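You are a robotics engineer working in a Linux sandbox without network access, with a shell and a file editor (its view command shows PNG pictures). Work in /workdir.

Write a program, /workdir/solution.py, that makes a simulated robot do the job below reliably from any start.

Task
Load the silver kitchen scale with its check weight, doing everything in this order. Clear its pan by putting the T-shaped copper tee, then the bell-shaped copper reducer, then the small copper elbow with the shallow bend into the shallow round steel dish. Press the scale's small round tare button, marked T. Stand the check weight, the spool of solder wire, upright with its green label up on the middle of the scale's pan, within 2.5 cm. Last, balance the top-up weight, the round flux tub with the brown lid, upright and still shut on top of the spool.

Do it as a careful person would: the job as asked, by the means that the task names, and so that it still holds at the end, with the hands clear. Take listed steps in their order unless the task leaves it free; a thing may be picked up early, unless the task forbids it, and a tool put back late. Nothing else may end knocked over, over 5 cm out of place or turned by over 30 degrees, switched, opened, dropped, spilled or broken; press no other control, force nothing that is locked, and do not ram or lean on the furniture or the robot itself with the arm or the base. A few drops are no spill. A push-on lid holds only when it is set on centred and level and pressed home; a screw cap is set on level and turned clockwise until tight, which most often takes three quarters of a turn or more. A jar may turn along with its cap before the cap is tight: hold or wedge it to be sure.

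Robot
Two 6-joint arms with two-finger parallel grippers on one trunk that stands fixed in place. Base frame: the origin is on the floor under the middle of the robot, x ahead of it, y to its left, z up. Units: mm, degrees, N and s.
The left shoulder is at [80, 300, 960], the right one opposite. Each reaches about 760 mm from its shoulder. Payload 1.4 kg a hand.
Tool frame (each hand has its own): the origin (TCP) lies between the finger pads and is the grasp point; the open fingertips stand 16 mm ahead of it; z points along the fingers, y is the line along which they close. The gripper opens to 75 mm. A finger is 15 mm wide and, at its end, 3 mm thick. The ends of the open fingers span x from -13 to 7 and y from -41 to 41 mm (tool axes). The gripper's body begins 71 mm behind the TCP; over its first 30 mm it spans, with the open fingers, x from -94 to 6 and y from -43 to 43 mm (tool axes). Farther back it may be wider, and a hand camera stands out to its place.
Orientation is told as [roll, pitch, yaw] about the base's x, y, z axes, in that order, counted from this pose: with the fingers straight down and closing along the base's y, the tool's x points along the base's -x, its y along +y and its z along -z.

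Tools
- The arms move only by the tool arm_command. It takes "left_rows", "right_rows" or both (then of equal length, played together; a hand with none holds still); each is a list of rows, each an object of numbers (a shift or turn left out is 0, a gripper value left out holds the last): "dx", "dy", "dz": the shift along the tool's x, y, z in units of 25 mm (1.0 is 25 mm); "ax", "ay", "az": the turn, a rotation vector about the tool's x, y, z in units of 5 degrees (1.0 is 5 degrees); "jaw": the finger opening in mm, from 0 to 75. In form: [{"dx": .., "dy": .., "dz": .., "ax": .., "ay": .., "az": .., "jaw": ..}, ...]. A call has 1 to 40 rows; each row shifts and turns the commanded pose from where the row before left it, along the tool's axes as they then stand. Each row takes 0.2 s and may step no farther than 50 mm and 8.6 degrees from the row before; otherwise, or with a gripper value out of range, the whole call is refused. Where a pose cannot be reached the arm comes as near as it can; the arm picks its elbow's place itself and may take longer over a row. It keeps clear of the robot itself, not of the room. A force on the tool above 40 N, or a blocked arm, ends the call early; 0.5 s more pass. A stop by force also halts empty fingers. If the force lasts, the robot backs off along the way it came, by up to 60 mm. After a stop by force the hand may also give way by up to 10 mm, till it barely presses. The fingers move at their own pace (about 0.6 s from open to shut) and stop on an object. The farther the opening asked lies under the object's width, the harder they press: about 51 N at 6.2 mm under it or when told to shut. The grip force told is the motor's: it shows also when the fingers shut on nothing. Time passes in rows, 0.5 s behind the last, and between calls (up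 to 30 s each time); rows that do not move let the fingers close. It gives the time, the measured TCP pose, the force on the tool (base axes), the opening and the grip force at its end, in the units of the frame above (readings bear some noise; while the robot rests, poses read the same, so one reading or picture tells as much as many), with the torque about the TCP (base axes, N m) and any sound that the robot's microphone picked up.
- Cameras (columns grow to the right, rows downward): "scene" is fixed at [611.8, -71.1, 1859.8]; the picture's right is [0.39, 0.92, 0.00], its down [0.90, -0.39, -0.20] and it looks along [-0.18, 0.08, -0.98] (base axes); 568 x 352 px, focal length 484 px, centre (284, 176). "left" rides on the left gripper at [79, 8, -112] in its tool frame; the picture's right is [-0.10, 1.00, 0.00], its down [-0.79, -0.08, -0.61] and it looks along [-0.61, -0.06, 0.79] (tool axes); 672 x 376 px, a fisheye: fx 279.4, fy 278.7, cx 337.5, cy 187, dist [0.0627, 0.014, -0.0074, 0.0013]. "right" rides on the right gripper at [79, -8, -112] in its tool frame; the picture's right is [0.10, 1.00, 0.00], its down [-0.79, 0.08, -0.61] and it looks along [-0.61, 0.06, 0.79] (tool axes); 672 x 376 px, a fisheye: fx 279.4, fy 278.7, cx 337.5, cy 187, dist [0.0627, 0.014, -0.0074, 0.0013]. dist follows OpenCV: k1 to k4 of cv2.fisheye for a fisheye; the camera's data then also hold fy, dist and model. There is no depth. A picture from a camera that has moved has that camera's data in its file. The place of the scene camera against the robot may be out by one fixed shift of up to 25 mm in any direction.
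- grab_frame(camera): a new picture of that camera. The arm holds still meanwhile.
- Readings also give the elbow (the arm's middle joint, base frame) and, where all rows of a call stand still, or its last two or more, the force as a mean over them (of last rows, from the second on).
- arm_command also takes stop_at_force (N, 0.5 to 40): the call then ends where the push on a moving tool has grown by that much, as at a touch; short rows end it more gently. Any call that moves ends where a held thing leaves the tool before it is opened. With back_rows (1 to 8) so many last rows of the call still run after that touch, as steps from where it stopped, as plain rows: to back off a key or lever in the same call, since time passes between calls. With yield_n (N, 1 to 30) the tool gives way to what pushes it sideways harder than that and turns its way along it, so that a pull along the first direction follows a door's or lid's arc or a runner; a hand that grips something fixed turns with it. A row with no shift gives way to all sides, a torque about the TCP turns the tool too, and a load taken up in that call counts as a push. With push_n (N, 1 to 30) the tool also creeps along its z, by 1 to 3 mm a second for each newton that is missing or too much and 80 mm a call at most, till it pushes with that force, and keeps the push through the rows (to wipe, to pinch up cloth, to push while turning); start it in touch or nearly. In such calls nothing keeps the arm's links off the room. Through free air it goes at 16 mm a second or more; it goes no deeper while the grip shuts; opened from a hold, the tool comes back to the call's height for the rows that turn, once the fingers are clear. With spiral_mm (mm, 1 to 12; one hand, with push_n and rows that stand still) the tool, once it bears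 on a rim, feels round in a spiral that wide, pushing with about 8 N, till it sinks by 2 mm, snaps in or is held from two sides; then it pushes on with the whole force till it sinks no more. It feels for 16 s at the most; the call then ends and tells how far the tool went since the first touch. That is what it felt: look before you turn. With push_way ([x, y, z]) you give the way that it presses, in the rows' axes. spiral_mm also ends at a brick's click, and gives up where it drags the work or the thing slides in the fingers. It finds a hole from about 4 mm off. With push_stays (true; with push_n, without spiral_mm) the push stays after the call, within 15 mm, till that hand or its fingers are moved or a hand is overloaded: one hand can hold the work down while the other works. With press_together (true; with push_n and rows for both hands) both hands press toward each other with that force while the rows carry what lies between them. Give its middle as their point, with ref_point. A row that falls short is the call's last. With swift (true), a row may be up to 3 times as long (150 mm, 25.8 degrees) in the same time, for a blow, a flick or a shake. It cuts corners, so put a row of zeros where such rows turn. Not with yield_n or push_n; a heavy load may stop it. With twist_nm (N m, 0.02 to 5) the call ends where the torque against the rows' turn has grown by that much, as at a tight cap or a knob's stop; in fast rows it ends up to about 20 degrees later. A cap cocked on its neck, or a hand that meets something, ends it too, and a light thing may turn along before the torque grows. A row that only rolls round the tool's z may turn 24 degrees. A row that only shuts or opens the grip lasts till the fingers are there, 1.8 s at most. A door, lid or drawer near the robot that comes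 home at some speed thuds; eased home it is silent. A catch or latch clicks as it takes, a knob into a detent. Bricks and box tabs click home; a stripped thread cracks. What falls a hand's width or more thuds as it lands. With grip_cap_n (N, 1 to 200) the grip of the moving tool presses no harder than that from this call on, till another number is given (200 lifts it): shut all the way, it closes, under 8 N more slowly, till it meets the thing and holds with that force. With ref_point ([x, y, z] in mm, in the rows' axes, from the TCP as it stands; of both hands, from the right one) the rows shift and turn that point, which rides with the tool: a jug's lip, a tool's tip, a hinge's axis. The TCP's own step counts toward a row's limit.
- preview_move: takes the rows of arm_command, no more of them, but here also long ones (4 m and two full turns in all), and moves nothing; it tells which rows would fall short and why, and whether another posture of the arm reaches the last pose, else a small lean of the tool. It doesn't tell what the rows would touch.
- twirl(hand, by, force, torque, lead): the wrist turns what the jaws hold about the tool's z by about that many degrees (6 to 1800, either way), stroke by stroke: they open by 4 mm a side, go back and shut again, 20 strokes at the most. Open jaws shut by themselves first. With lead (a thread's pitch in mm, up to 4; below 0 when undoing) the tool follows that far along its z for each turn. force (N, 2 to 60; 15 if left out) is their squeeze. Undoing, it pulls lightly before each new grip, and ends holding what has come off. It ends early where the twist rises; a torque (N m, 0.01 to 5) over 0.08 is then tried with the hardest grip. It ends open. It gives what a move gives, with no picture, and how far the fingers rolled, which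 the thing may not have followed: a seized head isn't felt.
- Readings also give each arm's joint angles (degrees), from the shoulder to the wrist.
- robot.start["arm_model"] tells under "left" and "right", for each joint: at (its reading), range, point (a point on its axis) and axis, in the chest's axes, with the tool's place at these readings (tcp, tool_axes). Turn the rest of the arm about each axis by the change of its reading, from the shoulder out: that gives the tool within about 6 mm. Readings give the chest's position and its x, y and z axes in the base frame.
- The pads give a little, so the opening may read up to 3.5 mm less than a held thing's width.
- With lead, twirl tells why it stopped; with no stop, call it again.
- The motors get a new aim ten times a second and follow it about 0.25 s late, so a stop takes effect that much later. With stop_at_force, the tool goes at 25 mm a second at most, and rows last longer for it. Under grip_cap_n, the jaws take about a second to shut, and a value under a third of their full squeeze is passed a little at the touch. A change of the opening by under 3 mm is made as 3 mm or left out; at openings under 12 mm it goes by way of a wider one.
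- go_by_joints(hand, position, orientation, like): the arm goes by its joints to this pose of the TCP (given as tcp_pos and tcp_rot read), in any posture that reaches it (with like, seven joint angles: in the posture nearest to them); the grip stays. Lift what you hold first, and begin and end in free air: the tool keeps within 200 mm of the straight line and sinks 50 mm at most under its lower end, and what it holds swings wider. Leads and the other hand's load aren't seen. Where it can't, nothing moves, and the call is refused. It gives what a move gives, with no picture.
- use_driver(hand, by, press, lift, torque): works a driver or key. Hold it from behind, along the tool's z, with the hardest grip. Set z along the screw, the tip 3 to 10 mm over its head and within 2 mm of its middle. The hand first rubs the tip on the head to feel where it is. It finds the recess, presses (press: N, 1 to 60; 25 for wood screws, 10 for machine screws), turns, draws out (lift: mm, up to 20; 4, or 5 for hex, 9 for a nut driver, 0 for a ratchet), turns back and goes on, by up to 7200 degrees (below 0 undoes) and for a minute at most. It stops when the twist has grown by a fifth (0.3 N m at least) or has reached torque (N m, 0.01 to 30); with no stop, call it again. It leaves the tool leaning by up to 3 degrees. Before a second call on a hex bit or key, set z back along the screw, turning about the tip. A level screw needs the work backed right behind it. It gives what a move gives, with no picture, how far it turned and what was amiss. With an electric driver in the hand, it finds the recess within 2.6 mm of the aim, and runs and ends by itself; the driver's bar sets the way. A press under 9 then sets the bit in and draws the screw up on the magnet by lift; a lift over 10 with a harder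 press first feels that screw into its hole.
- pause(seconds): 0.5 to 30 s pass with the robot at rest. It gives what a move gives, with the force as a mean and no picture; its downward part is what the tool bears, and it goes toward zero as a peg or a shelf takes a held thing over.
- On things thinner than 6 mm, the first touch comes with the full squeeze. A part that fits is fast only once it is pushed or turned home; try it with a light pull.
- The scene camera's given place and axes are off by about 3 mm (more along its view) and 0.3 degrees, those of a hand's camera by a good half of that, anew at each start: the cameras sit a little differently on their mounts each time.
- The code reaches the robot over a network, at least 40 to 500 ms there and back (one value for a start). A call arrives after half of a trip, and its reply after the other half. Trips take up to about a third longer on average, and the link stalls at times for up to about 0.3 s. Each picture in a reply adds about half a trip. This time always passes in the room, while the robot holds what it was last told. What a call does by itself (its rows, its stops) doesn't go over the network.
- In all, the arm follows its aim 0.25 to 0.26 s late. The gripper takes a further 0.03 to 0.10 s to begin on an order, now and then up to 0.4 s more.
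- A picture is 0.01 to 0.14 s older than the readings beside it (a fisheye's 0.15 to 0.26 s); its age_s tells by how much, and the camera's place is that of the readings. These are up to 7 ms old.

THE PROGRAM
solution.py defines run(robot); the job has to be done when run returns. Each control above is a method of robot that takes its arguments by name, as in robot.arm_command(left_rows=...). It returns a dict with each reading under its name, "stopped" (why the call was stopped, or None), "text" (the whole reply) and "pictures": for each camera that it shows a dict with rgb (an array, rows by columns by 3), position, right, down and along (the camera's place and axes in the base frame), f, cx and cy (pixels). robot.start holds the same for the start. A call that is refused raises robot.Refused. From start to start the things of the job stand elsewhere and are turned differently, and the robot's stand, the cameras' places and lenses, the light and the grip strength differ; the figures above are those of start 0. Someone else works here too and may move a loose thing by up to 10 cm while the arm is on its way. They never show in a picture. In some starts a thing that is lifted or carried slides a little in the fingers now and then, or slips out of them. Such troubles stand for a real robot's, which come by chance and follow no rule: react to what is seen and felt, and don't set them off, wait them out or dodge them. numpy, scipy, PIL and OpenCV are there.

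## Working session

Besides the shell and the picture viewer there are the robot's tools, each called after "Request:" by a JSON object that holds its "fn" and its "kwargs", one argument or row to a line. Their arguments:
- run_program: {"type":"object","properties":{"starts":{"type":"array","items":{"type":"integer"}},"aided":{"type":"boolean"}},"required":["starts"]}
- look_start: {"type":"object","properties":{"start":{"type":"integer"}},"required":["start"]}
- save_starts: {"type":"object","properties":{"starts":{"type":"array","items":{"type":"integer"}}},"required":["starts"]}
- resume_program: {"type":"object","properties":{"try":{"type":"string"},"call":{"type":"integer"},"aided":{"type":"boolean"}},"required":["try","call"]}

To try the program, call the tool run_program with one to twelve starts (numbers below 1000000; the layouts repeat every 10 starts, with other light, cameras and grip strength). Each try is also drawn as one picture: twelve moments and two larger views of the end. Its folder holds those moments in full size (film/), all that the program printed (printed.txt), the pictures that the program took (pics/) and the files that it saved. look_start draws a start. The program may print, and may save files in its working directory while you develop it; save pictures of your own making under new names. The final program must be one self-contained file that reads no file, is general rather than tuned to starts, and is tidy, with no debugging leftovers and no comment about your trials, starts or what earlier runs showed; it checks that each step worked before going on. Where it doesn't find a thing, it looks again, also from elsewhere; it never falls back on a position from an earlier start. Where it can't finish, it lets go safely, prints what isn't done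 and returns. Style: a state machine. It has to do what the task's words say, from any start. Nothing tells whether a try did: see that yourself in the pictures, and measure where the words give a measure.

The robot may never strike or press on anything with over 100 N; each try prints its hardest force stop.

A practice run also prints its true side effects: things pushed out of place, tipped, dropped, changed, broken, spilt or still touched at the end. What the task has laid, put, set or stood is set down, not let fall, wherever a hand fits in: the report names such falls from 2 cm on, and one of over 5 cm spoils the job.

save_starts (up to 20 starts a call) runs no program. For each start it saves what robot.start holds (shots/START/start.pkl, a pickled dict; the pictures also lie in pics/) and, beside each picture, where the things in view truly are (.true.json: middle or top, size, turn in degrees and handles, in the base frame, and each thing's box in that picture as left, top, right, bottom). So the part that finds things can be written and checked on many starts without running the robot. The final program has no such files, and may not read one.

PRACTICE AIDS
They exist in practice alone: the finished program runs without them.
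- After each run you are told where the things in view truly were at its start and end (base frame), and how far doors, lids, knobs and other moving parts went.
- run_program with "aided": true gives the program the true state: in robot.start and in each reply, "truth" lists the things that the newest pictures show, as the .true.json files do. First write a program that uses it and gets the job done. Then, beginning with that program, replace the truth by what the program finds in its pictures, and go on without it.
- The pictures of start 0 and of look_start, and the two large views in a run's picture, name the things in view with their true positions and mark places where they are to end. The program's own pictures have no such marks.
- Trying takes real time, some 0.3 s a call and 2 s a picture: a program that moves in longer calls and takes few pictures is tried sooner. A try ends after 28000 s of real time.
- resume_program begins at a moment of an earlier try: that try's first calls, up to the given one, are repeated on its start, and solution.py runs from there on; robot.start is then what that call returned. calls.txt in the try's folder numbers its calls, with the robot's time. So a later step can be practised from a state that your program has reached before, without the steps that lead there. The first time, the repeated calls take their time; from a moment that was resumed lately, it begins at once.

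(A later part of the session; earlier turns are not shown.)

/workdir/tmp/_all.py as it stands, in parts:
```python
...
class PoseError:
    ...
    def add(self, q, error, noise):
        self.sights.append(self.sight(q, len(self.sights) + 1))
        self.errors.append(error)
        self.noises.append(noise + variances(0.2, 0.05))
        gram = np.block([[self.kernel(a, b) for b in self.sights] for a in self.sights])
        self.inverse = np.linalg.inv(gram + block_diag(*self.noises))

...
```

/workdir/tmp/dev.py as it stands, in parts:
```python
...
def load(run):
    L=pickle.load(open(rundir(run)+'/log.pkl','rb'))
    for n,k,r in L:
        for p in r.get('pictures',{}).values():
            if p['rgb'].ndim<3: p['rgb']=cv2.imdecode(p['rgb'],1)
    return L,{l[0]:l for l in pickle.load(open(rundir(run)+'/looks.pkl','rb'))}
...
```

Request:
{"fn": "run_program", "kwargs": {
  "starts": [409,419,400,401,402,403]
}}

```text
start 409: the program ran to its end; ended at 248 s after 116 calls; force stops 0; side effects: none; picture: runs/031_start409/film.png
truly, at the start (base frame, mm): copper tee middle [558.0, 67.0, 919.0], turned 90.0 degrees; steel parts dish middle [563.0, 235.0, 911.0], turned 67.0 degrees; copper reducer coupling middle [460.0, -34.0, 942.0], turned 44.0 degrees; shallow copper elbow middle [495.0, 75.0, 917.0], turned 90.0 degrees; kitchen scale tare button middle [424.0, -35.0, 909.0], slid to -0.0 (shut 0.0, open 2.0); solder wire spool middle [434.0, -247.0, 911.0], turned 90.0 degrees; kitchen scale pan top [528.0, 20.0, 908.0], turned -90.0 degrees; flux tub middle [410.0, 210.0, 908.0], turned 90.0 degrees; flux tub lid middle [410.0, 210.0, 924.0], turned 90.0 degrees; eighth bend of the thin copper strip middle [370.0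, 541.0, 890.0], turned to -0.0 degrees (shut 0.0, open 70.0); seventh bend of the thin copper strip middle [407.0, 542.0, 890.0], turned to -0.0 degrees (shut 0.0, open 70.0); sixth bend of the thin copper strip middle [443.0, 542.0, 890.0], turned to -0.0 degrees (shut 0.0, open 70.0); fifth bend of the thin copper strip middle [479.0, 543.0, 890.0], turned to -0.0 degrees (shut 0.0, open 70.0); thin copper strip middle [515.0, 543.0, 890.0], turned 90.0 degrees; kitchen scale middle [510.0, 20.0, 899.0], turned -90.0 degrees; fourth bend of the thin copper strip middle [551.0, 544.0, 890.0], turned to -0.0 degrees (shut 0.0, open 70.0)
truly, at the end (base frame, mm): copper tee middle [580.0, 257.0, 915.0], turned 83.0 degrees; steel parts dish middle [563.0, 235.0, 911.0], turned 67.0 degrees; copper reducer coupling middle [566.0, 206.0, 938.0], turned 72.0 degrees; shallow copper elbow middle [528.0, 232.0, 913.0], turned 53.0 degrees; kitchen scale tare button middle [424.0, -35.0, 909.0], slid to -0.0 (shut 0.0, open 2.0); solder wire spool middle [504.0, 9.0, 929.0], turned 117.0 degrees; kitchen scale pan top [528.0, 20.0, 908.0], turned -90.0 degrees; flux tub middle [534.0, 24.0, 968.0], turned 74.0 degrees; eighth bend of the thin copper strip middle [370.0, 541.0, 890.0], turned to -0.0 degrees (shut 0.0, open 70.0); seventh bend of the thin copper strip middle [407.0, 542.0, 890.0], turned to -0.0 degrees (shut 0.0, open 70.0); first bend of the large copper sheet middle [578.0, 600.0, 890.0], turned to -0.0 degrees (shut 0.0, open 45.0)
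truly, parts that move: kitchen scale tare button slides from 0 (shut) to 2 (open) mm: -0 at the start, -0 to 2 on the way, -0 at the end; eighth bend of the thin copper strip turns from 0 (shut) to 70 (open) degrees: -0 at the start, -0 to -0 on the way, -0 at the end; seventh bend of the thin copper strip turns from 0 (shut) to 70 (open) degrees: -0 at the start, -0 to -0 on the way, -0 at the end; sixth bend of the thin copper strip turns from 0 (shut) to 70 (open) degrees: -0 at the start, -0 to -0 on the way, -0 at the end; fifth bend of the thin copper strip turns from 0 (shut) to 70 (open) degrees: -0 at the start, -0 to -0 on the way, -0 at the end; fourth bend of the thin copper strip turns from 0 (shut) to 70 (open) degrees: -0 at the start, -0 to -0 on the way, -0 at the end; third bend of the thin copper strip turns from 0 (shut) to 70 (open) degrees: -0 at the start, -0 to -0 on the way, -0 at the end; first bend of the thin copper strip turns from 0 (shut) to 70 (open) degrees: -0 at the start, -0 to -0 on the way, -0 at the end
The job is done.

start 419: the program ran to its end; ended at 292 s after 127 calls; force stops 0; side effects: none; picture: runs/031_start419/film.png
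truly, at the start (base frame, mm): copper tee middle [558.0, 67.0, 919.0], turned 90.0 degrees; steel parts dish middle [563.0, 235.0, 911.0], turned 67.0 degrees; copper reducer coupling middle [460.0, -34.0, 942.0], turned 44.0 degrees; shallow copper elbow middle [495.0, 75.0, 917.0], turned 90.0 degrees; kitchen scale tare button middle [424.0, -35.0, 909.0], slid to -0.0 (shut 0.0, open 2.0); solder wire spool middle [434.0, -247.0, 911.0], turned 90.0 degrees; kitchen scale pan top [528.0, 20.0, 908.0], turned -90.0 degrees; flux tub middle [410.0, 210.0, 908.0], turned 90.0 degrees; flux tub lid middle [410.0, 210.0, 924.0], turned 90.0 degrees; eighth bend of the thin copper strip middle [370.0, 541.0, 890.0], turned to -0.0 degrees (shut 0.0, open 70.0); seventh bend of the thin copper strip middle [407.0, 542.0, 890.0], turned to -0.0 degrees (shut 0.0, open 70.0); sixth bend of the thin copper strip middle [443.0, 542.0, 890.0], turned to -0.0 degrees (shut 0.0, open 70.0); fifth bend of the thin copper strip middle [479.0, 543.0, 890.0], turned to -0.0 degrees (shut 0.0, open 70.0); thin copper strip middle [515.0, 543.0, 890.0], turned 90.0 degrees; fourth bend of the thin copper strip middle [551.0, 544.0, 890.0], turned to -0.0 degrees (shut 0.0, open 70.0); kitchen scale middle [510.0, 20.0, 899.0], turned -90.0 degrees
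truly, at the end (base frame, mm): copper tee middle [578.0, 258.0, 915.0], turned 83.0 degrees; steel parts dish middle [563.0, 235.0, 911.0], turned 67.0 degrees; copper reducer coupling middle [574.0, 209.0, 938.0], turned 40.0 degrees; shallow copper elbow middle [525.0, 230.0, 913.0], turned 56.0 degrees; kitchen scale tare button middle [424.0, -35.0, 909.0], slid to -0.0 (shut 0.0, open 2.0); solder wire spool middle [504.0, 9.0, 929.0], turned 118.0 degrees; kitchen scale pan top [528.0, 20.0, 908.0], turned -90.0 degrees; flux tub middle [534.0, 24.0, 968.0], turned 78.0 degrees
truly, parts that move: kitchen scale tare button slides from 0 (shut) to 2 (open) mm: -0 at the start, -0 to 2 on the way, -0 at the end; eighth bend of the thin copper strip turns from 0 (shut) to 70 (open) degrees: -0 at the start, -0 to -0 on the way, -0 at the end; seventh bend of the thin copper strip turns from 0 (shut) to 70 (open) degrees: -0 at the start, -0 to -0 on the way, -0 at the end; sixth bend of the thin copper strip turns from 0 (shut) to 70 (open) degrees: -0 at the start, -0 to -0 on the way, -0 at the end; fifth bend of the thin copper strip turns from 0 (shut) to 70 (open) degrees: -0 at the start, -0 to -0 on the way, -0 at the end; fourth bend of the thin copper strip turns from 0 (shut) to 70 (open) degrees: -0 at the start, -0 to -0 on the way, -0 at the end; third bend of the thin copper strip turns from 0 (shut) to 70 (open) degrees: -0 at the start, -0 to -0 on the way, -0 at the end; first bend of the thin copper strip turns from 0 (shut) to 70 (open) degrees: -0 at the start, -0 to -0 on the way, -0 at the end
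Trouble in lift (reducer): stopped in row 9 (left hand): the held thing left the tool
The job is done.

start 400: the program ran to its end; ended at 272 s after 118 calls; force stops 0; side effects: none; picture: runs/031_start400/film.png
truly, at the start (base frame, mm): copper tee middle [608.0, 67.0, 919.0], turned 90.0 degrees; steel parts dish middle [646.0, 214.0, 911.0], turned 170.0 degrees; copper reducer coupling middle [619.0, -33.0, 942.0], turned -18.0 degrees; shallow copper elbow middle [545.0, 75.0, 917.0], turned 90.0 degrees; kitchen scale tare button middle [474.0, -35.0, 909.0], slid to -0.0 (shut 0.0, open 2.0); solder wire spool middle [556.0, -214.0, 911.0], turned 90.0 degrees; kitchen scale pan top [578.0, 20.0, 908.0], turned -90.0 degrees; flux tub middle [460.0, 210.0, 908.0], turned 90.0 degrees; flux tub lid middle [460.0, 210.0, 924.0], turned 90.0 degrees; eighth bend of the thin copper strip middle [420.0, 541.0, 890.0], turned to -0.0 degrees (shut 0.0, open 70.0); seventh bend of the thin copper strip middle [457.0, 542.0, 890.0], turned to -0.0 degrees (shut 0.0, open 70.0); sixth bend of the thin copper strip middle [493.0, 542.0, 890.0], turned to -0.0 degrees (shut 0.0, open 70.0); fifth bend of the thin copper strip middle [529.0, 543.0, 890.0], turned to -0.0 degrees (shut 0.0, open 70.0); thin copper strip middle [565.0, 543.0, 890.0], turned 90.0 degrees; kitchen scale middle [560.0, 20.0, 899.0], turned -90.0 degrees; fourth bend of the thin copper strip middle [601.0, 544.0, 890.0], turned to -0.0 degrees (shut 0.0, open 70.0)
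truly, at the end (base frame, mm): copper tee middle [674.0, 235.0, 916.0], turned 86.0 degrees; steel parts dish middle [646.0, 214.0, 911.0], turned 170.0 degrees; copper reducer coupling middle [637.0, 194.0, 938.0], turned 30.0 degrees; shallow copper elbow middle [624.0, 234.0, 913.0], turned 31.0 degrees; kitchen scale tare button middle [474.0, -35.0, 909.0], slid to -0.0 (shut 0.0, open 2.0); solder wire spool middle [552.0, 10.0, 929.0], turned 115.0 degrees; kitchen scale pan top [578.0, 20.0, 908.0], turned -90.0 degrees; flux tub middle [580.0, 25.0, 968.0], turned 74.0 degrees; third bend of the thin copper strip middle [637.0, 544.0, 890.0], turned to -0.0 degrees (shut 0.0, open 70.0); first bend of the large copper sheet middle [628.0, 600.0, 890.0], turned to -0.0 degrees (shut 0.0, open 45.0); second bend of the thin copper strip middle [673.0, 545.0, 890.0], turned to -0.0 degrees (shut 0.0, open 70.0)
truly, parts that move: kitchen scale tare button slides from 0 (shut) to 2 (open) mm: -0 at the start, -0 to 2 on the way, -0 at the end; eighth bend of the thin copper strip turns from 0 (shut) to 70 (open) degrees: -0 at the start, -0 to -0 on the way, -0 at the end; seventh bend of the thin copper strip turns from 0 (shut) to 70 (open) degrees: -0 at the start, -0 to -0 on the way, -0 at the end; sixth bend of the thin copper strip turns from 0 (shut) to 70 (open) degrees: -0 at the start, -0 to -0 on the way, -0 at the end; fifth bend of the thin copper strip turns from 0 (shut) to 70 (open) degrees: -0 at the start, -0 to -0 on the way, -0 at the end; fourth bend of the thin copper strip turns from 0 (shut) to 70 (open) degrees: -0 at the start, -0 to -0 on the way, -0 at the end; third bend of the thin copper strip turns from 0 (shut) to 70 (open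) degrees: -0 at the start, -0 to -0 on the way, -0 at the end; second bend of the thin copper strip turns from 0 (shut) to 70 (open) degrees: -0 at the start, -0 to -0 on the way, -0 at the end
The job is done.

start 401: the program ran to its end; ended at 256 s after 119 calls; force stops 0; side effects: none; picture: runs/031_start401/film.png
truly, at the start (base frame, mm): copper tee middle [558.0, 117.0, 919.0], turned 90.0 degrees; steel parts dish middle [589.0, 258.0, 911.0], turned 81.0 degrees; copper reducer coupling middle [472.0, 39.0, 942.0], turned 70.0 degrees; shallow copper elbow middle [495.0, 125.0, 917.0], turned 90.0 degrees; kitchen scale tare button middle [424.0, 15.0, 909.0], slid to -0.0 (shut 0.0, open 2.0); solder wire spool middle [490.0, -142.0, 911.0], turned 90.0 degrees; kitchen scale pan top [528.0, 70.0, 908.0], turned -90.0 degrees; flux tub middle [410.0, 260.0, 908.0], turned 90.0 degrees; flux tub lid middle [410.0, 260.0, 924.0], turned 90.0 degrees; kitchen scale middle [510.0, 70.0, 899.0], turned -90.0 degrees; tape measure middle [660.0, -130.0, 923.0], turned 120.0 degrees; eighth bend of the thin copper strip middle [370.0, 591.0, 890.0], turned to -0.0 degrees (shut 0.0, open 70.0); seventh bend of the thin copper strip middle [407.0, 592.0, 890.0], turned to -0.0 degrees (shut 0.0, open 70.0); sixth bend of the thin copper strip middle [443.0, 592.0, 890.0], turned to -0.0 degrees (shut 0.0, open 70.0); fifth bend of the thin copper strip middle [479.0, 593.0, 890.0], turned to -0.0 degrees (shut 0.0, open 70.0); thin copper strip middle [515.0, 593.0, 890.0], turned 90.0 degrees
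truly, at the end (base frame, mm): copper tee middle [606.0, 286.0, 915.0], turned 88.0 degrees; steel parts dish middle [589.0, 258.0, 911.0], turned 81.0 degrees; copper reducer coupling middle [595.0, 227.0, 938.0], turned 94.0 degrees; shallow copper elbow middle [554.0, 260.0, 913.0], turned 62.0 degrees; kitchen scale tare button middle [424.0, 15.0, 909.0], slid to -0.0 (shut 0.0, open 2.0); solder wire spool middle [499.0, 52.0, 929.0], turned 125.0 degrees; kitchen scale pan top [528.0, 70.0, 908.0], turned -90.0 degrees; flux tub middle [525.0, 72.0, 968.0], turned 69.0 degrees; eighth bend of the thin copper strip middle [370.0, 591.0, 890.0], turned to -0.0 degrees (shut 0.0, open 70.0); seventh bend of the thin copper strip middle [407.0, 592.0, 890.0], turned to -0.0 degrees (shut 0.0, open 70.0); sixth bend of the thin copper strip middle [443.0, 592.0, 890.0], turned to -0.0 degrees (shut 0.0, open 70.0); fifth bend of the thin copper strip middle [479.0, 593.0, 890.0], turned to -0.0 degrees (shut 0.0, open 70.0); first bend of the large copper sheet middle [578.0, 650.0, 890.0], turned to -0.0 degrees (shut 0.0, open 45.0); second bend of the large copper sheet middle [578.0, 707.0, 890.0], turned to -0.0 degrees (shut 0.0, open 45.0); flux tub lid middle [525.0, 72.0, 984.0], turned 69.0 degrees
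truly, parts that move: kitchen scale tare button slides from 0 (shut) to 2 (open) mm: -0 at the start, -0 to 2 on the way, -0 at the end; eighth bend of the thin copper strip turns from 0 (shut) to 70 (open) degrees: -0 at the start, -0 to -0 on the way, -0 at the end; seventh bend of the thin copper strip turns from 0 (shut) to 70 (open) degrees: -0 at the start, -0 to -0 on the way, -0 at the end; sixth bend of the thin copper strip turns from 0 (shut) to 70 (open) degrees: -0 at the start, -0 to -0 on the way, -0 at the end; fifth bend of the thin copper strip turns from 0 (shut) to 70 (open) degrees: -0 at the start, -0 to -0 on the way, -0 at the end; fourth bend of the thin copper strip turns from 0 (shut) to 70 (open) degrees: -0 at the start, -0 to -0 on the way, -0 at the end; third bend of the thin copper strip turns from 0 (shut) to 70 (open) degrees: -0 at the start, -0 to -0 on the way, -0 at the end; first bend of the thin copper strip turns from 0 (shut) to 70 (open) degrees: -0 at the start, -0 to -0 on the way, -0 at the end
The job is done.

start 402: the program ran to its end; ended at 304 s after 150 calls; force stops 0; side effects: none; picture: runs/031_start402/film.png
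truly, at the start (base frame, mm): copper tee middle [558.0, 67.0, 919.0], turned 90.0 degrees; steel parts dish middle [544.0, 206.0, 911.0], turned 174.0 degrees; copper reducer coupling middle [467.0, -2.0, 942.0], turned 96.0 degrees; shallow copper elbow middle [495.0, 75.0, 917.0], turned 90.0 degrees; kitchen scale tare button middle [424.0, -35.0, 909.0], slid to -0.0 (shut 0.0, open 2.0); solder wire spool middle [520.0, -207.0, 911.0], turned 90.0 degrees; kitchen scale pan top [528.0, 20.0, 908.0], turned -90.0 degrees; flux tub middle [410.0, 210.0, 908.0], turned 90.0 degrees; flux tub lid middle [410.0, 210.0, 924.0], turned 90.0 degrees; eighth bend of the thin copper strip middle [370.0, 541.0, 890.0], turned to -0.0 degrees (shut 0.0, open 70.0); seventh bend of the thin copper strip middle [407.0, 542.0, 890.0], turned to -0.0 degrees (shut 0.0, open 70.0); sixth bend of the thin copper strip middle [443.0, 542.0, 890.0], turned to -0.0 degrees (shut 0.0, open 70.0); fifth bend of the thin copper strip middle [479.0, 543.0, 890.0], turned to -0.0 degrees (shut 0.0, open 70.0); thin copper strip middle [515.0, 543.0, 890.0], turned 90.0 degrees; fourth bend of the thin copper strip middle [551.0, 544.0, 890.0], turned to -0.0 degrees (shut 0.0, open 70.0); kitchen scale middle [510.0, 20.0, 899.0], turned -90.0 degrees
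truly, at the end (base frame, mm): copper tee middle [558.0, 233.0, 915.0], turned 83.0 degrees; steel parts dish middle [544.0, 206.0, 911.0], turned 174.0 degrees; copper reducer coupling middle [560.0, 177.0, 938.0], turned 86.0 degrees; shallow copper elbow middle [519.0, 199.0, 913.0], turned 58.0 degrees; kitchen scale tare button middle [424.0, -35.0, 909.0], slid to -0.0 (shut 0.0, open 2.0); solder wire spool middle [503.0, 5.0, 929.0], turned 122.0 degrees; kitchen scale pan top [528.0, 20.0, 908.0], turned -90.0 degrees; flux tub middle [533.0, 23.0, 968.0], turned 71.0 degrees
truly, parts that move: kitchen scale tare button slides from 0 (shut) to 2 (open) mm: -0 at the start, -0 to 2 on the way, -0 at the end; eighth bend of the thin copper strip turns from 0 (shut) to 70 (open) degrees: -0 at the start, -0 to -0 on the way, -0 at the end; seventh bend of the thin copper strip turns from 0 (shut) to 70 (open) degrees: -0 at the start, -0 to -0 on the way, -0 at the end; sixth bend of the thin copper strip turns from 0 (shut) to 70 (open) degrees: -0 at the start, -0 to -0 on the way, -0 at the end; fifth bend of the thin copper strip turns from 0 (shut) to 70 (open) degrees: -0 at the start, -0 to -0 on the way, -0 at the end; fourth bend of the thin copper strip turns from 0 (shut) to 70 (open) degrees: -0 at the start, -0 to -0 on the way, -0 at the end; third bend of the thin copper strip turns from 0 (shut) to 70 (open) degrees: -0 at the start, -0 to -0 on the way, -0 at the end; first bend of the thin copper strip turns from 0 (shut) to 70 (open) degrees: -0 at the start, -0 to -0 on the way, -0 at the end
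The elbow has been moved.
The scale has been moved.
The scale has been moved.
The scale has been moved.
The scale has been moved.
Trouble in carry (spool): lost sight of the scale
The job is done.

start 403: the program ran to its end; ended at 287 s after 122 calls; force stops 0; side effects: none; picture: runs/031_start403/film.png
truly, at the start (base frame, mm): copper tee middle [558.0, 117.0, 919.0], turned 90.0 degrees; steel parts dish middle [654.0, 261.0, 911.0], turned -108.0 degrees; copper reducer coupling middle [493.0, 49.0, 942.0], turned 173.0 degrees; shallow copper elbow middle [495.0, 125.0, 917.0], turned 90.0 degrees; kitchen scale tare button middle [424.0, 15.0, 909.0], slid to -0.0 (shut 0.0, open 2.0); solder wire spool middle [447.0, -133.0, 911.0], turned 90.0 degrees; kitchen scale pan top [528.0, 70.0, 908.0], turned -90.0 degrees; flux tub middle [410.0, 260.0, 908.0], turned 90.0 degrees; flux tub lid middle [410.0, 260.0, 924.0], turned 90.0 degrees; kitchen scale middle [510.0, 70.0, 899.0], turned -90.0 degrees; tape measure middle [660.0, -130.0, 923.0], turned 120.0 degrees; eighth bend of the thin copper strip middle [370.0, 591.0, 890.0], turned to -0.0 degrees (shut 0.0, open 70.0); seventh bend of the thin copper strip middle [407.0, 592.0, 890.0], turned to -0.0 degrees (shut 0.0, open 70.0); sixth bend of the thin copper strip middle [443.0, 592.0, 890.0], turned to -0.0 degrees (shut 0.0, open 70.0); fifth bend of the thin copper strip middle [479.0, 593.0, 890.0], turned to -0.0 degrees (shut 0.0, open 70.0); thin copper strip middle [515.0, 593.0, 890.0], turned 90.0 degrees
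truly, at the end (base frame, mm): copper tee middle [682.0, 283.0, 915.0], turned 91.0 degrees; steel parts dish middle [654.0, 261.0, 911.0], turned -108.0 degrees; copper reducer coupling middle [438.0, 189.0, 912.0], turned -180.0 degrees; shallow copper elbow middle [642.0, 250.0, 913.0], turned 66.0 degrees; kitchen scale tare button middle [424.0, 15.0, 909.0], slid to -0.0 (shut 0.0, open 2.0); solder wire spool middle [495.0, 60.0, 929.0], turned 110.0 degrees; kitchen scale pan top [528.0, 70.0, 908.0], turned -90.0 degrees; flux tub middle [523.0, 72.0, 968.0], turned 64.0 degrees; sixth bend of the thin copper strip middle [443.0, 592.0, 890.0], turned to -0.0 degrees (shut 0.0, open 70.0); fifth bend of the thin copper strip middle [479.0, 593.0, 890.0], turned to -0.0 degrees (shut 0.0, open 70.0); thin copper strip middle [515.0, 593.0, 890.0], turned 90.0 degrees; fourth bend of the thin copper strip middle [551.0, 594.0, 890.0], turned to -0.0 degrees (shut 0.0, open 70.0); third bend of the thin copper strip middle [587.0, 594.0, 890.0], turned to -0.0 degrees (shut 0.0, open 70.0); first bend of the large copper sheet middle [578.0, 650.0, 890.0], turned to -0.0 degrees (shut 0.0, open 45.0); flux tub lid middle [523.0, 72.0, 984.0], turned 64.0 degrees; second bend of the thin copper strip middle [623.0, 595.0, 890.0], turned to -0.0 degrees (shut 0.0, open 70.0)
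truly, parts that move: kitchen scale tare button slides from 0 (shut) to 2 (open) mm: -0 at the start, -0 to 2 on the way, -0 at the end; eighth bend of the thin copper strip turns from 0 (shut) to 70 (open) degrees: -0 at the start, -0 to -0 on the way, -0 at the end; seventh bend of the thin copper strip turns from 0 (shut) to 70 (open) degrees: -0 at the start, -0 to -0 on the way, -0 at the end; sixth bend of the thin copper strip turns from 0 (shut) to 70 (open) degrees: -0 at the start, -0 to -0 on the way, -0 at the end; fifth bend of the thin copper strip turns from 0 (shut) to 70 (open) degrees: -0 at the start, -0 to -0 on the way, -0 at the end; fourth bend of the thin copper strip turns from 0 (shut) to 70 (open) degrees: -0 at the start, -0 to -0 on the way, -0 at the end; third bend of the thin copper strip turns from 0 (shut) to 70 (open) degrees: -0 at the start, -0 to -0 on the way, -0 at the end; first bend of the thin copper strip turns from 0 (shut) to 70 (open) degrees: -0 at the start, -0 to -0 on the way, -0 at the end
Trouble in lift (reducer): stopped in row 8 (left hand): the held thing left the tool
Trouble in carry (reducer): stopped in row 13 (left hand): the held thing left the tool
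The job is done.
```

```bash
cd /workdir; cp solution.py versions/v031.py; sed -n '/^approach reducer/,/^approach elbow/p' runs/031_start403/dbg.txt | cut -c1-200 | tail -60
```

```text
approach reducer None call 26 t 63.9
    go 27 to [455.4  86.1 993.2] miss [-0.6 -0.1 -0.3] 0.5 ln43 w63.2 F [-3.   1.6 -1.2]
    look 28 s226 err [ 4.3 15.4  1.6] [-0.6 -0.2  0.1] sca45/70 dis72/39 spo62/68 red59/63 elb72/69 tee42/51
    go 29 to [479.3  73.7 952.9] miss [-0.6 -0.4 -0.9] 0.5 ln43 w63.2 F [-3.5  2.5  0.2]
    look 30 s178 err [ 4.6 15.5  1.3] [-0.5 -0.4 -0. ] sca43/70 dis60/23 spo53/69 red59/59 elb70/69 tee36/32
take reducer left call 30 t 76.9
    go 31 to [493.9  65.7 929.4] miss [-1.2 -0.7 -1.6] 0.2 ln43 w63.2 F [-3.8  2.3  0.2]
    look 32 s161 err [ 4.7 14.7  1. ] [-0.6 -0.2 -0.1] sca44/70 dis62/20 spo48/69 red64/55 elb65/65 tee36/20
    grip 33 (0, 30) 44.2 27.8
lift reducer left call 33 t 84.5
    ! 34 ['stopped in row 8 (left hand): the held thing left the tool; the commanded pose is now the measured one']
recover reducer left call 35 t 88.2
    grip 36 (63,) 63.2 0.0
    go 37 to [ 475.    71.9 1005.3] miss [-0.7 -0.4 -2. ] 0.2 ln45 w63.2 F [ 2.5 -0.9  0.2]
clear_view reducer left call 37 t 92.5
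    go 38 to [ 276.6  425.1 1050.2] miss [-0.1  0.4  1.3] 0.4 ln15 w37.2 F [-1.5 -0.8 -3.1]
survey reducer None call 38 t 98.5
    seek scale 0.47 [514.8  84.7 888.9] 0 1
    seek dish 0.64 [659.4 275.9 888.9] 0 1
    seek spool 0.55 [ 485.  -119.8  888.9] 0 1
    seek tub 0.57 [413.6 274.7 888.9] 0 1
    seek reducer 0.68 [492.2  60.4 906.9] 0 1
    seek tee 0.47 [688.6 293.2 913.9] 1 1
    seek elbow 0.61 [499.7 135.1 915.7] 1 1
approach reducer None call 39 t 98.5
    go 40 to [449.7  84.  993.2] miss [-0.2 -1.2 -0.8] 0.3 ln43 w63.2 F [-3.2  2.9 -1.7]
    look 41 s222 err [ 4.3 15.   1.6] [-0.6 -0.3  0. ] sca44/68 dis71/37 spo62/69 elb73/71 tee40/51 red59/63
    go 42 to [473.6  71.4 952.9] miss [0.3 1.6 0.4] 0.2 ln43 w63.2 F [-3.9  1.2 -1. ]
    look 43 s176 err [ 3.9 13.8  1.4] [-0.6 -0.3 -0.3] sca44/72 dis55/24 spo50/69 elb71/69 tee38/32 red60/60
take reducer left call 43 t 111.9
    go 44 to [488.3  63.6 929.4] miss [-0.7  0.1 -0.4] 0.1 ln43 w63.2 F [-3.7  1.8 -0.3]
    look 45 s158 err [ 4.3 13.9  1. ] [-0.6 -0.3 -0.3] sca44/72 dis58/20 spo45/68 elb64/68 tee35/20 red62/56
    grip 46 (0, 30) 44.2 27.4
lift reducer left call 46 t 119.8
    go 47 to [488.2  63.9 956.9] miss [ 0.3 -2.1  2.4] 0.4 ln43 w44.2 F [0.6 1.3 0.6]
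    look 48 s171 err [ 4.7 14.9  1.2] [-0.6 -0.3 -0.1] sca46/55 dis57/24 spo54/70 elb70/69 tee43/27 red77/38
    held [ 0.1 -0.5  0.6] tilt 1
carry reducer left call 48 t 122.5
    ! 49 ['stopped in row 13 (left hand): the held thing left the tool; the commanded pose is now the measured one']
recover reducer left call 50 t 128.8
    go 51 to [ 588.8  203.6 1008.2] miss [ 0.6 -1.9 -1. ] 0.3 ln45 w0.0 F [ 3.6 -0.8  1.1]
clear_view reducer left call 51 t 131.2
    go 52 to [ 276.6  425.1 1050.2] miss [-0.1 -1.   1.7] 0.2 ln15 w38.0 F [-0.1 -0.1 -2.7]
survey reducer None call 52 t 137.0
    seek scale 0.50 [514.8  84.7 888.9] 0 1
    seek dish 0.65 [659.5 275.9 888.9] 0 1
    seek spool 0.55 [ 485.1 -119.8  888.9] 0 1
    seek tub 0.56 [413.6 274.6 888.9] 0 1
    seek reducer 0.37 [690.7 319.3 923.6] -51 0
    seek tee 0.40 [688.2 292.7 913.9] 0 1
    seek elbow 0.60 [499.8 135.2 915.7] 1 1
approach elbow None call 53 t 137.0
```

View /workdir/runs/031_start403/film.png

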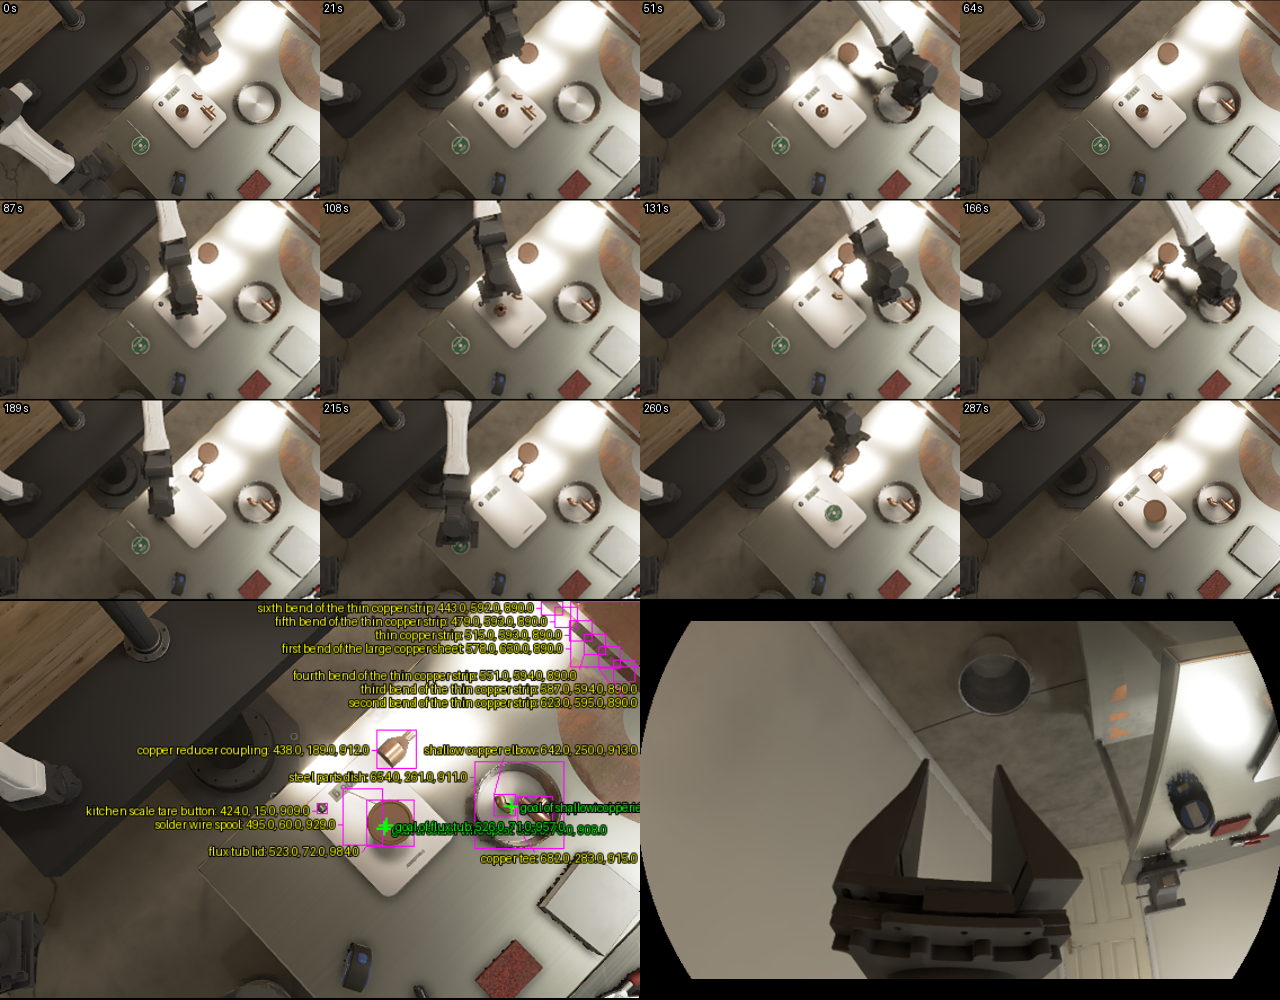

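```bash
cd /workdir; sed -n '/^approach spool/,/^approach tub/p' runs/031_start402/dbg.txt | cut -c1-200 | head -120
```

```text
approach spool None call 78 t 170.0
    go 79 to [ 515.  -207.9  974.2] miss [ 0.2 -0.6 -0.7] 0.3 ln37 w75.0 F [-5.2 -2.3 -2.6]
    look 80 s121 err [ 3.  -0.2 -9.7] [ 1.9 -0.8  0.8] sca55/30 dis17/12 spo68/76d2 red56/40
    go 81 to [ 538.1 -206.2  931.2] miss [ 0.6 -0.1  0.6] 0.3 ln37 w75.0 F [-0.7  0.5  1.7]
    look 82 s71 err [ 3.7  0.7 -9.8] [ 1.7 -0.7  0.9] sca41/24 dis39/11 spo51/74d2 red35/11
take spool right call 82 t 179.0
    go 83 to [ 550.9 -206.2  906. ] miss [-0.1 -0.1  0.4] 0.2 ln37 w75.0 F [-0.5  0.5  1.7]
    look 84 s72 err [ 2.9  0.7 -8.9] [ 1.5 -0.4  0.9] sca44/22 dis21/11 spo58/71
    grip 85 (0, 200) 56.1 55.0
lift spool right call 85 t 184.8
    go 86 to [ 549.8 -206.3  944.4] miss [ 0.2  1.3 -2.3] 0.2 ln37 w56.1 F [ 2.3  0.  -2.3]
    look 87 s50 err [ 2.4  0.1 -9.3] [ 1.6 -0.4  0.7] sca37/24 dis35/11 red24/8 spo48/57d3
    held [ 1.6 -0.  -0.4] tilt 0
carry spool right call 87 t 187.8
    go 88 to [527.7  21.  944.4] miss [-0.3  0.4  1. ] 0.3 ln37 w56.1 F [-2.7 -2.3 -4.1]
    look 89 s135 err [ 2.  -1.  -9.4] [ 1.5 -0.3  0.6] sca34/44 dis59/21 tub63/76 tee41/18 red40/14 elb29/35 spo55/56
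    held [ 1.3  1.7 -0.3] tilt 0
    seek scale 0.36 [536.   19.1 880.1] -53 1
    seek scale 0.31 [514.2  24.4 880.1] 1 1
    look 91 s115 err [ 2.  -1.3 -9.2] [ 1.5 -0.4  0.7] sca9/64 dis56/21 tub63/75 tee45/17 red45/15 elb32/33 spo55/57
    held [ 1.2  1.7 -0.4] tilt 0
    seek scale 0.33 [526.1  10.8 880.1] -52 1
    seek scale 0.30 [514.2  24.1 880.1] 1 1
    go 93 to [536.5   9.1 944.4] miss [ 0.  -1.5 -0. ] 0.5 ln37 w56.1 F [-6.7 -3.9 -6.7]
    look 94 s112 err [ 1.  -0.6 -8.3] [ 1.6 -0.5  1. ] sca8/63 dis54/20 tub62/70 tee52/17 red45/28 elb30/32 spo55/55d2
    held [ 1.5  1.6 -0.4] tilt 0
    seek scale 0.30 [502.5  24.  880.1] 0 1
    seek scale 0.31 [514.5  23.  880.1] 0 1
    look 96 s128 err [ 0.8 -0.3 -8.1] [ 1.6 -0.6  1. ] sca29/33 dis54/21 tub62/69 tee53/17 red43/27 elb28/33 spo55/54d2
    held [ 2.4  2.4 -1.1] tilt 0
    seek scale 0.36 [543.8  24.2 880.1] 2 1
    seek scale 0.31 [514.4  23.2 880.1] 0 1
    go 98 to [516.4  18.2 945.1] miss [-1.2  1.8  0.5] 0.4 ln37 w56.1 F [ 3.5  1.8 -4.5]
    look 99 s131 err [ 1.5 -0.8 -9.2] [ 1.4 -0.5  0.8] sca29/41 dis58/21 tub63/75 tee50/17 red31/11 elb34/33 spo55/59d2
    held [ 1.5  1.4 -0.2] tilt 0
    seek scale 0.37 [525.5  25.8 880.1] -1 1
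    seek scale 0.30 [514.1  24.5 880.1] 1 1
    look 101 s132 err [ 1.5 -0.9 -9.2] [ 1.4 -0.5  0.8] sca32/43 dis60/21 tub62/75 tee54/18 red34/11 elb28/33 spo54/56d2
    held [ 2.   2.  -0.4] tilt 0
    seek scale 0.37 [525.4  25.7 880.1] -1 1
    seek scale 0.30 [514.1  24.5 880.1] 0 1
recover spool right call 102 t 201.6
    go 103 to [ 548.8 -206.9  920.5] miss [ 1.  -1.5  1.4] 0.4 ln37 w56.1 F [ 5.9  2.  -4.5]
    go 104 to [ 548.8 -206.9  906.5] miss [-0.8  1.   2.1] 0.3 ln37 w56.1 F [ 0.3  0.2 -2.6]
    go 105 to [ 548.  -205.9  904.6] miss [-0.3 -0.2  1.2] 0.1 ln37 w56.1 F [-1.2 -0.9  3.3]
let_go spool right call 105 t 212.7
    grip 106 (64.1,) 63.9 0.0
    go 107 to [ 523.6 -207.6  948. ] miss [1.  0.1 0.4] 0.3 ln38 w63.9 F [ 1.5 -1.1 -0.5]
    look 108 s87 err [ 2.7 -0.1 -9.3] [ 1.6 -0.5  0.7] sca34/28 dis28/10 red52/20 spo61/73
clear_view spool right call 108 t 217.7
    go 109 to [ 276.4 -425.  1050. ] miss [-0.1  0.4 -1.2] 0.4 ln15 w36.9 F [-1.7  2.8 -2.9]
survey spool None call 109 t 223.5
    seek scale 0.59 [514.3  24.2 880.1] 0 1
    seek dish 0.66 [549.3 210.5 880.1] 0 1
    seek spool 0.61 [ 556.8 -206.   880.1] 0 1
    seek tub 0.68 [412.8 216.8 880.1] 0 1
    seek reducer 0.64 [564.3 182.9 893.1] 0 1
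    seek tee 0.56 [562.9 234.  905.1] -7 1
    seek elbow 0.67 [521.2 202.4 901.9] -30 1
approach spool None call 110 t 223.5
    go 111 to [ 513.4 -208.   974.2] miss [-0.3  0.7 -0.4] 0.1 ln37 w75.0 F [-4.3 -2.1 -1.4]
    look 112 s131 err [ 2.9 -0.3 -9.2] [ 1.8 -0.4  0.7] sca61/36 dis23/12 red58/43 spo67/74
    go 113 to [ 536.6 -206.5  931.2] miss [-0.1  1.1 -0.2] 0.3 ln37 w75.0 F [ 0.  -0.2  1.9]
    look 114 s82 err [ 2.7  0.2 -8.9] [ 1.7 -0.3  0.9] sca42/24 dis33/11 red52/14 spo57/73
take spool right call 114 t 232.7
    go 115 to [ 550.2 -206.9  906. ] miss [-0.6  0.3 -0.3] 0.2 ln37 w75.0 F [-2.2  0.4  1.6]
    look 116 s75 err [ 2.5  0.3 -8.6] [ 1.5 -0.2  0.9] sca43/22 dis23/11 spo59/71
    grip 117 (0, 200) 55.8 55.4
lift spool right call 117 t 238.6
    go 118 to [ 549.2 -206.9  942.5] miss [ 1.3  0.3 -2.1] 0.3 ln37 w55.8 F [ 2.4  0.6 -3. ]
    look 119 s46 err [ 2.2 -0.2 -9.2] [ 1.5 -0.3  0.8] sca35/24 dis32/11 red21/7 spo47/55d3
    held [1.6 0.3 1.3] tilt 0
carry spool right call 119 t 241.6
    go 120 to [527.8  20.7 942.7] miss [-1.6 -0.5  2.5] 0.3 ln37 w55.8 F [-7.  -5.5 -6.9]
    look 121 s130 err [ 2.  -1.2 -8.8] [ 1.4 -0.5  0.7] sca35/41 dis61/20 tub64/76 tee45/18 red37/13 elb20/35 spo55/52d2
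    held [1.6 1.6 1.7] tilt 0
set_down spool right call 121 t 246.8
    go 122 to [527.1  20.3 920.4] miss [2.7 0.5 5.4] 0.7 ln37 w55.8 F [ 7.4  5.2 -2.2]
    look 123 s132 err [ 2.  -0.9 -9.5] [ 1.3 -0.5  0.8] sca35/43 dis42/19 tub63/77 tee64/19 red45/8 elb34/28 spo55/51
    held [-0.4  0.1  3.3] tilt 0
    go 124 to [529.9  21.  919. ] miss [-0.4 -0.8  4.6] 0.4 ln38 w55.8 F [ 1.6  0.8 -0.2]
let_go spool right call 124 t 252.2
    grip 125 (63.8,) 63.5 0.1
    go 126 to [509.    6.5 965. ] miss [ 1.2  0.6 -0.1] 0.2 ln38 w63.5 F [4.2 2.6 1.3]
    look 127 s171 err [ 1.6 -0.7 -9.9] [ 1.8 -0.3  0.8] sca45/45 dis63/24 tub63/75 tee42/17 red36/14 elb34/39 spo62/74d3
clear_view spool right call 127 t 256.7
    go 128 to [ 276.4 -425.  1050. ] miss [ 0.2  0.5 -0.1] 0.4 ln15 w37.8 F [-0.2  1.4 -0.9]
survey spool None call 128 t 264.2
    seek scale 0.59 [514.3  24.2 880.1] 0 1
    seek dish 0.66 [549.3 210.5 880.1] 0 1
    seek spool 0.65 [536.5  26.8 898.1] 33 1
    seek tub 0.68 [412.8 216.7 880.1] 0 1
    seek reducer 0.64 [564.3 182.9 893.1] 0 1
    seek tee 0.56 [562.9 234.1 905.1] -7 1
    seek elbow 0.67 [521.2 202.4 901.9] -30 1
approach tub None call 129 t 264.2
```

```bash
cd /workdir; cat tmp/t7.py tmp/t3.py tmp/t2.py tmp/dev.py; python3 - <<'E'
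import json,glob
n=set()
for f in glob.glob('shots/*/pics/*.true.json'):
    d=json.load(open(f)); d=d if isinstance(d,list) else d.get('things',d)
    for t in d: n.add(t['name'] if isinstance(t,dict) else t)
print(sorted(x for x in n if 'bend of' not in x))
E
```

```text
from dev import *
def fills(camera,thing):
    kind,shapes=thing.parts[-1]; area=np.zeros_like(camera.blind)
    for s in shapes: paint(camera,area,thing.world(s.corners),1)
    ring=cv2.dilate(area,np.ones((25,25),np.uint8))>area
    w=camera.cues[...,0]; base=np.percentile(w[ring],30)
    return [np.mean(w[area>0]>base+d) for d in (0.06,0.1,0.15)]+[base]
def job(i):
    c=Camera(start_of(i)['pictures']['scene']); B=Bench(); miss=B.survey(c,SURVEY_ORDER,0)
    return {n:fills(c,B[n]) for n in ('tee','elbow','reducer','tub') if n not in miss}
if __name__=='__main__':
    import multiprocessing as mp
    R=mp.Pool(2).map(job,range(100,160))
    np.set_printoptions(precision=2)
    for n in ('tee','elbow','reducer','tub'):
        a=np.array([r[n] for r in R if n in r]); print(n,len(a),a.min(0),np.median(a,0),a.max(0))
# replay scene surveys of runs with the bench of the previous look; report jumps and weak scores
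from dev import *
def job(run):
    L,K=load(run); out=run
    for i,(n,k,r) in enumerate(L):
        prev=[j for j in K if j<i]
        if n!='grab_frame' or k['camera']!='scene' or not prev or L[i-1][0]=='grab_frame': continue
        B=Bench()
        for t in K[max(prev)][4]: B.things[t[0]]=Thing(*t)
        old={n:t.middle() for n,t in B.things.items()}; sc={}; seek=B.seek
        def s2(*a):
            r=seek(*a); sc[a[1]]=r[0]; return r
        B.seek=s2
        stacked=apart(old['tub'],old['spool'])<20
        miss=B.survey(Camera(r['pictures']['scene']),[n for n in SURVEY_ORDER if not(stacked and n=='spool')],0)
        out+=f'\n  {i} '+' '.join(f'{n[:3]}{s*100:.0f}'+(f'(d{apart(old[n],B[n].middle()):.0f})' if apart(old[n],B[n].middle())>5 else '') for n,s in sc.items())+(str(miss) if miss else '')
    print(out,flush=True)
if __name__=='__main__':
    import multiprocessing as mp
    cv2.setNumThreads(1); mp.Pool(2).map(job,sys.argv[1:],1)
from dev import *
def job(i):
    C=Camera(start_of(i)['pictures']['scene']); B=Bench(); sc={}
    seek=B.seek
    def s2(*a):
        r=seek(*a); sc[a[1]]=r[0]; return r
    B.seek=s2
    miss=B.survey(C,SURVEY_ORDER,0); T={t.name:t for t in truth_things(i)}
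    if 'scale' in miss: return i,sc,{},miss
    s=B['scale']
    err={t.name:apart(s.own(t.p),T['scale'].own(T[t.name].p)) for t in B.but('scale')}; err['scale']=np.linalg.norm(s.p-T['scale'].p)/4
    err['yaw']=abs(heading(s.R[:,0])); 
    if 'tee' in B.things: err['teeyaw']=abs(heading(B['tee'].R[:,0]))/2+20*(B['tee'].R[2,2]<0)
    if 'spool' in B.things: err['wire']=abs(heading(B['spool'].R[:,0]))/2
    return i,sc,err,miss
if __name__=='__main__':
    import multiprocessing as mp
    cv2.setNumThreads(1)
    R=mp.Pool(2).map(job,list(range(20))+list(range(100,160)),1)
    for n in SURVEY_ORDER:
        v=sorted((round(r[1].get(n,0)*100),r[0]) for r in R); print(n,CONVINCING[n],v[:5],'median',v[len(v)//2][0])
    for i,sc,err,miss in R:
        bad={k:round(v) for k,v in err.items() if v>7.5}
        if bad or miss: print(i,bad,miss,{k:round(v*100) for k,v in sc.items()})
import sys,pickle,json,glob,time,os
src=''.join(open(f).read() for f in sorted(glob.glob('/workdir/src/[a-z]_*.py')))
open('/workdir/tmp/_all.py','w').write(src)
sys.path.insert(0,'/workdir/tmp')
import _all
from _all import *
np.set_printoptions(precision=1,suppress=True,linewidth=200)
def rpy2R(r): return Rotation.from_euler('xyz',r,degrees=True).as_matrix()@TOOL_DOWN
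def start_of(i): return pickle.load(open(f'/workdir/shots/{i}/start.pkl','rb'))
def truth_things(i):
    T={t['name']:t for t in json.load(open(f'/workdir/shots/{i%10}/pics/000_scene.true.json'))['things']}
    c=lambda n:np.array(T[n].get('centre',T[n].get('top')))
    f=lambda n,d=(0,0):np.r_[c(n)[:2]+d,T[n]['foot_top_z'][0]]
    s=c('kitchen scale pan')-PAN_MIDDLE
    return [Thing('scale',s),Thing('dish',f('steel parts dish')),Thing('spool',f('solder wire spool',(33,0))),Thing('tub',s+[-100,190,0]),
      Thing('tee',s+[48,40,30]),Thing('elbow',s+[-15,49.3,26.8]),Thing('reducer',f('copper reducer coupling'))]
def draw(cam,things,S=2,flip=True):
    im=cv2.resize(cam.rgb,None,fx=S,fy=S,interpolation=cv2.INTER_CUBIC)
    o=Outline(cam,things)
    if len(o.owner):
      e=o.evidence(cam,1)[1].max(1)
      for uv,k in zip(o.uv,e):
        x,y=np.int32(np.round((uv+.5)*S-.5)); im[y:y+2 if S>2 else y+1,x:x+2]=(0,255,0) if k>0.35 else (255,0,255)
    return im[::-1,::-1].copy() if flip and cam.dist is not None else im
def show(ims,cols=2,path='/workdir/tmp/z.png'):
    ims=list(ims); h=max(i.shape[0] for i in ims); w=max(i.shape[1] for i in ims)
    ims=[np.pad(i,((0,h-i.shape[0]),(0,w-i.shape[1]),(0,0))) for i in ims]
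    while len(ims)%cols: ims.append(ims[0]*0)
    cv2.imwrite(path,np.vstack([np.hstack(ims[i:i+cols]) for i in range(0,len(ims),cols)])[:,:,::-1])
def frames(run):
    L=pickle.load(open(glob.glob(f'/workdir/runs/{run}*/log.pkl')[0],'rb')); last=None; out=[]
    for n,k,r in L:
        if 'left_tcp_pos' in r: last=r
        if n=='grab_frame': out.append((k['camera'],r['pictures'][k['camera']],last))
    return out,L
def rundir(run): return glob.glob(f'/workdir/runs/{run}*')[0] if not os.path.isdir(f'/workdir/runs/{run}') else f'/workdir/runs/{run}'
def load(run):
    L=pickle.load(open(rundir(run)+'/log.pkl','rb'))
    for n,k,r in L:
        for p in r.get('pictures',{}).values():
            if p['rgb'].ndim<3: p['rgb']=cv2.imdecode(p['rgb'],1)
    return L,{l[0]:l for l in pickle.load(open(rundir(run)+'/looks.pkl','rb'))}
def reading(L,i):
    while 'left_tcp_pos' not in L[i][2]: i-=1
    return L[i][2]
def looked(L,K,i):
    side=L[i][1]['camera']; c=Camera(L[i][2]['pictures'][side])
    if i not in K: return c,[]
    r=reading(L,i); blind_spots(c,Pose(r[side+'_tcp_pos'],rpy2R(r[side+'_tcp_rot'])),r[side+'_width'])
    c.p,c.R=K[i][2:4]; return c,[Thing(*t) for t in K[i][4]]
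['copper reducer coupling', 'copper tee', 'flux tub', 'flux tub lid', 'kitchen scale', 'kitchen scale pan', 'kitchen scale tare button', 'shallow copper elbow', 'solder wire spool', 'steel parts dish', 'tape measure', 'thin copper strip']
```

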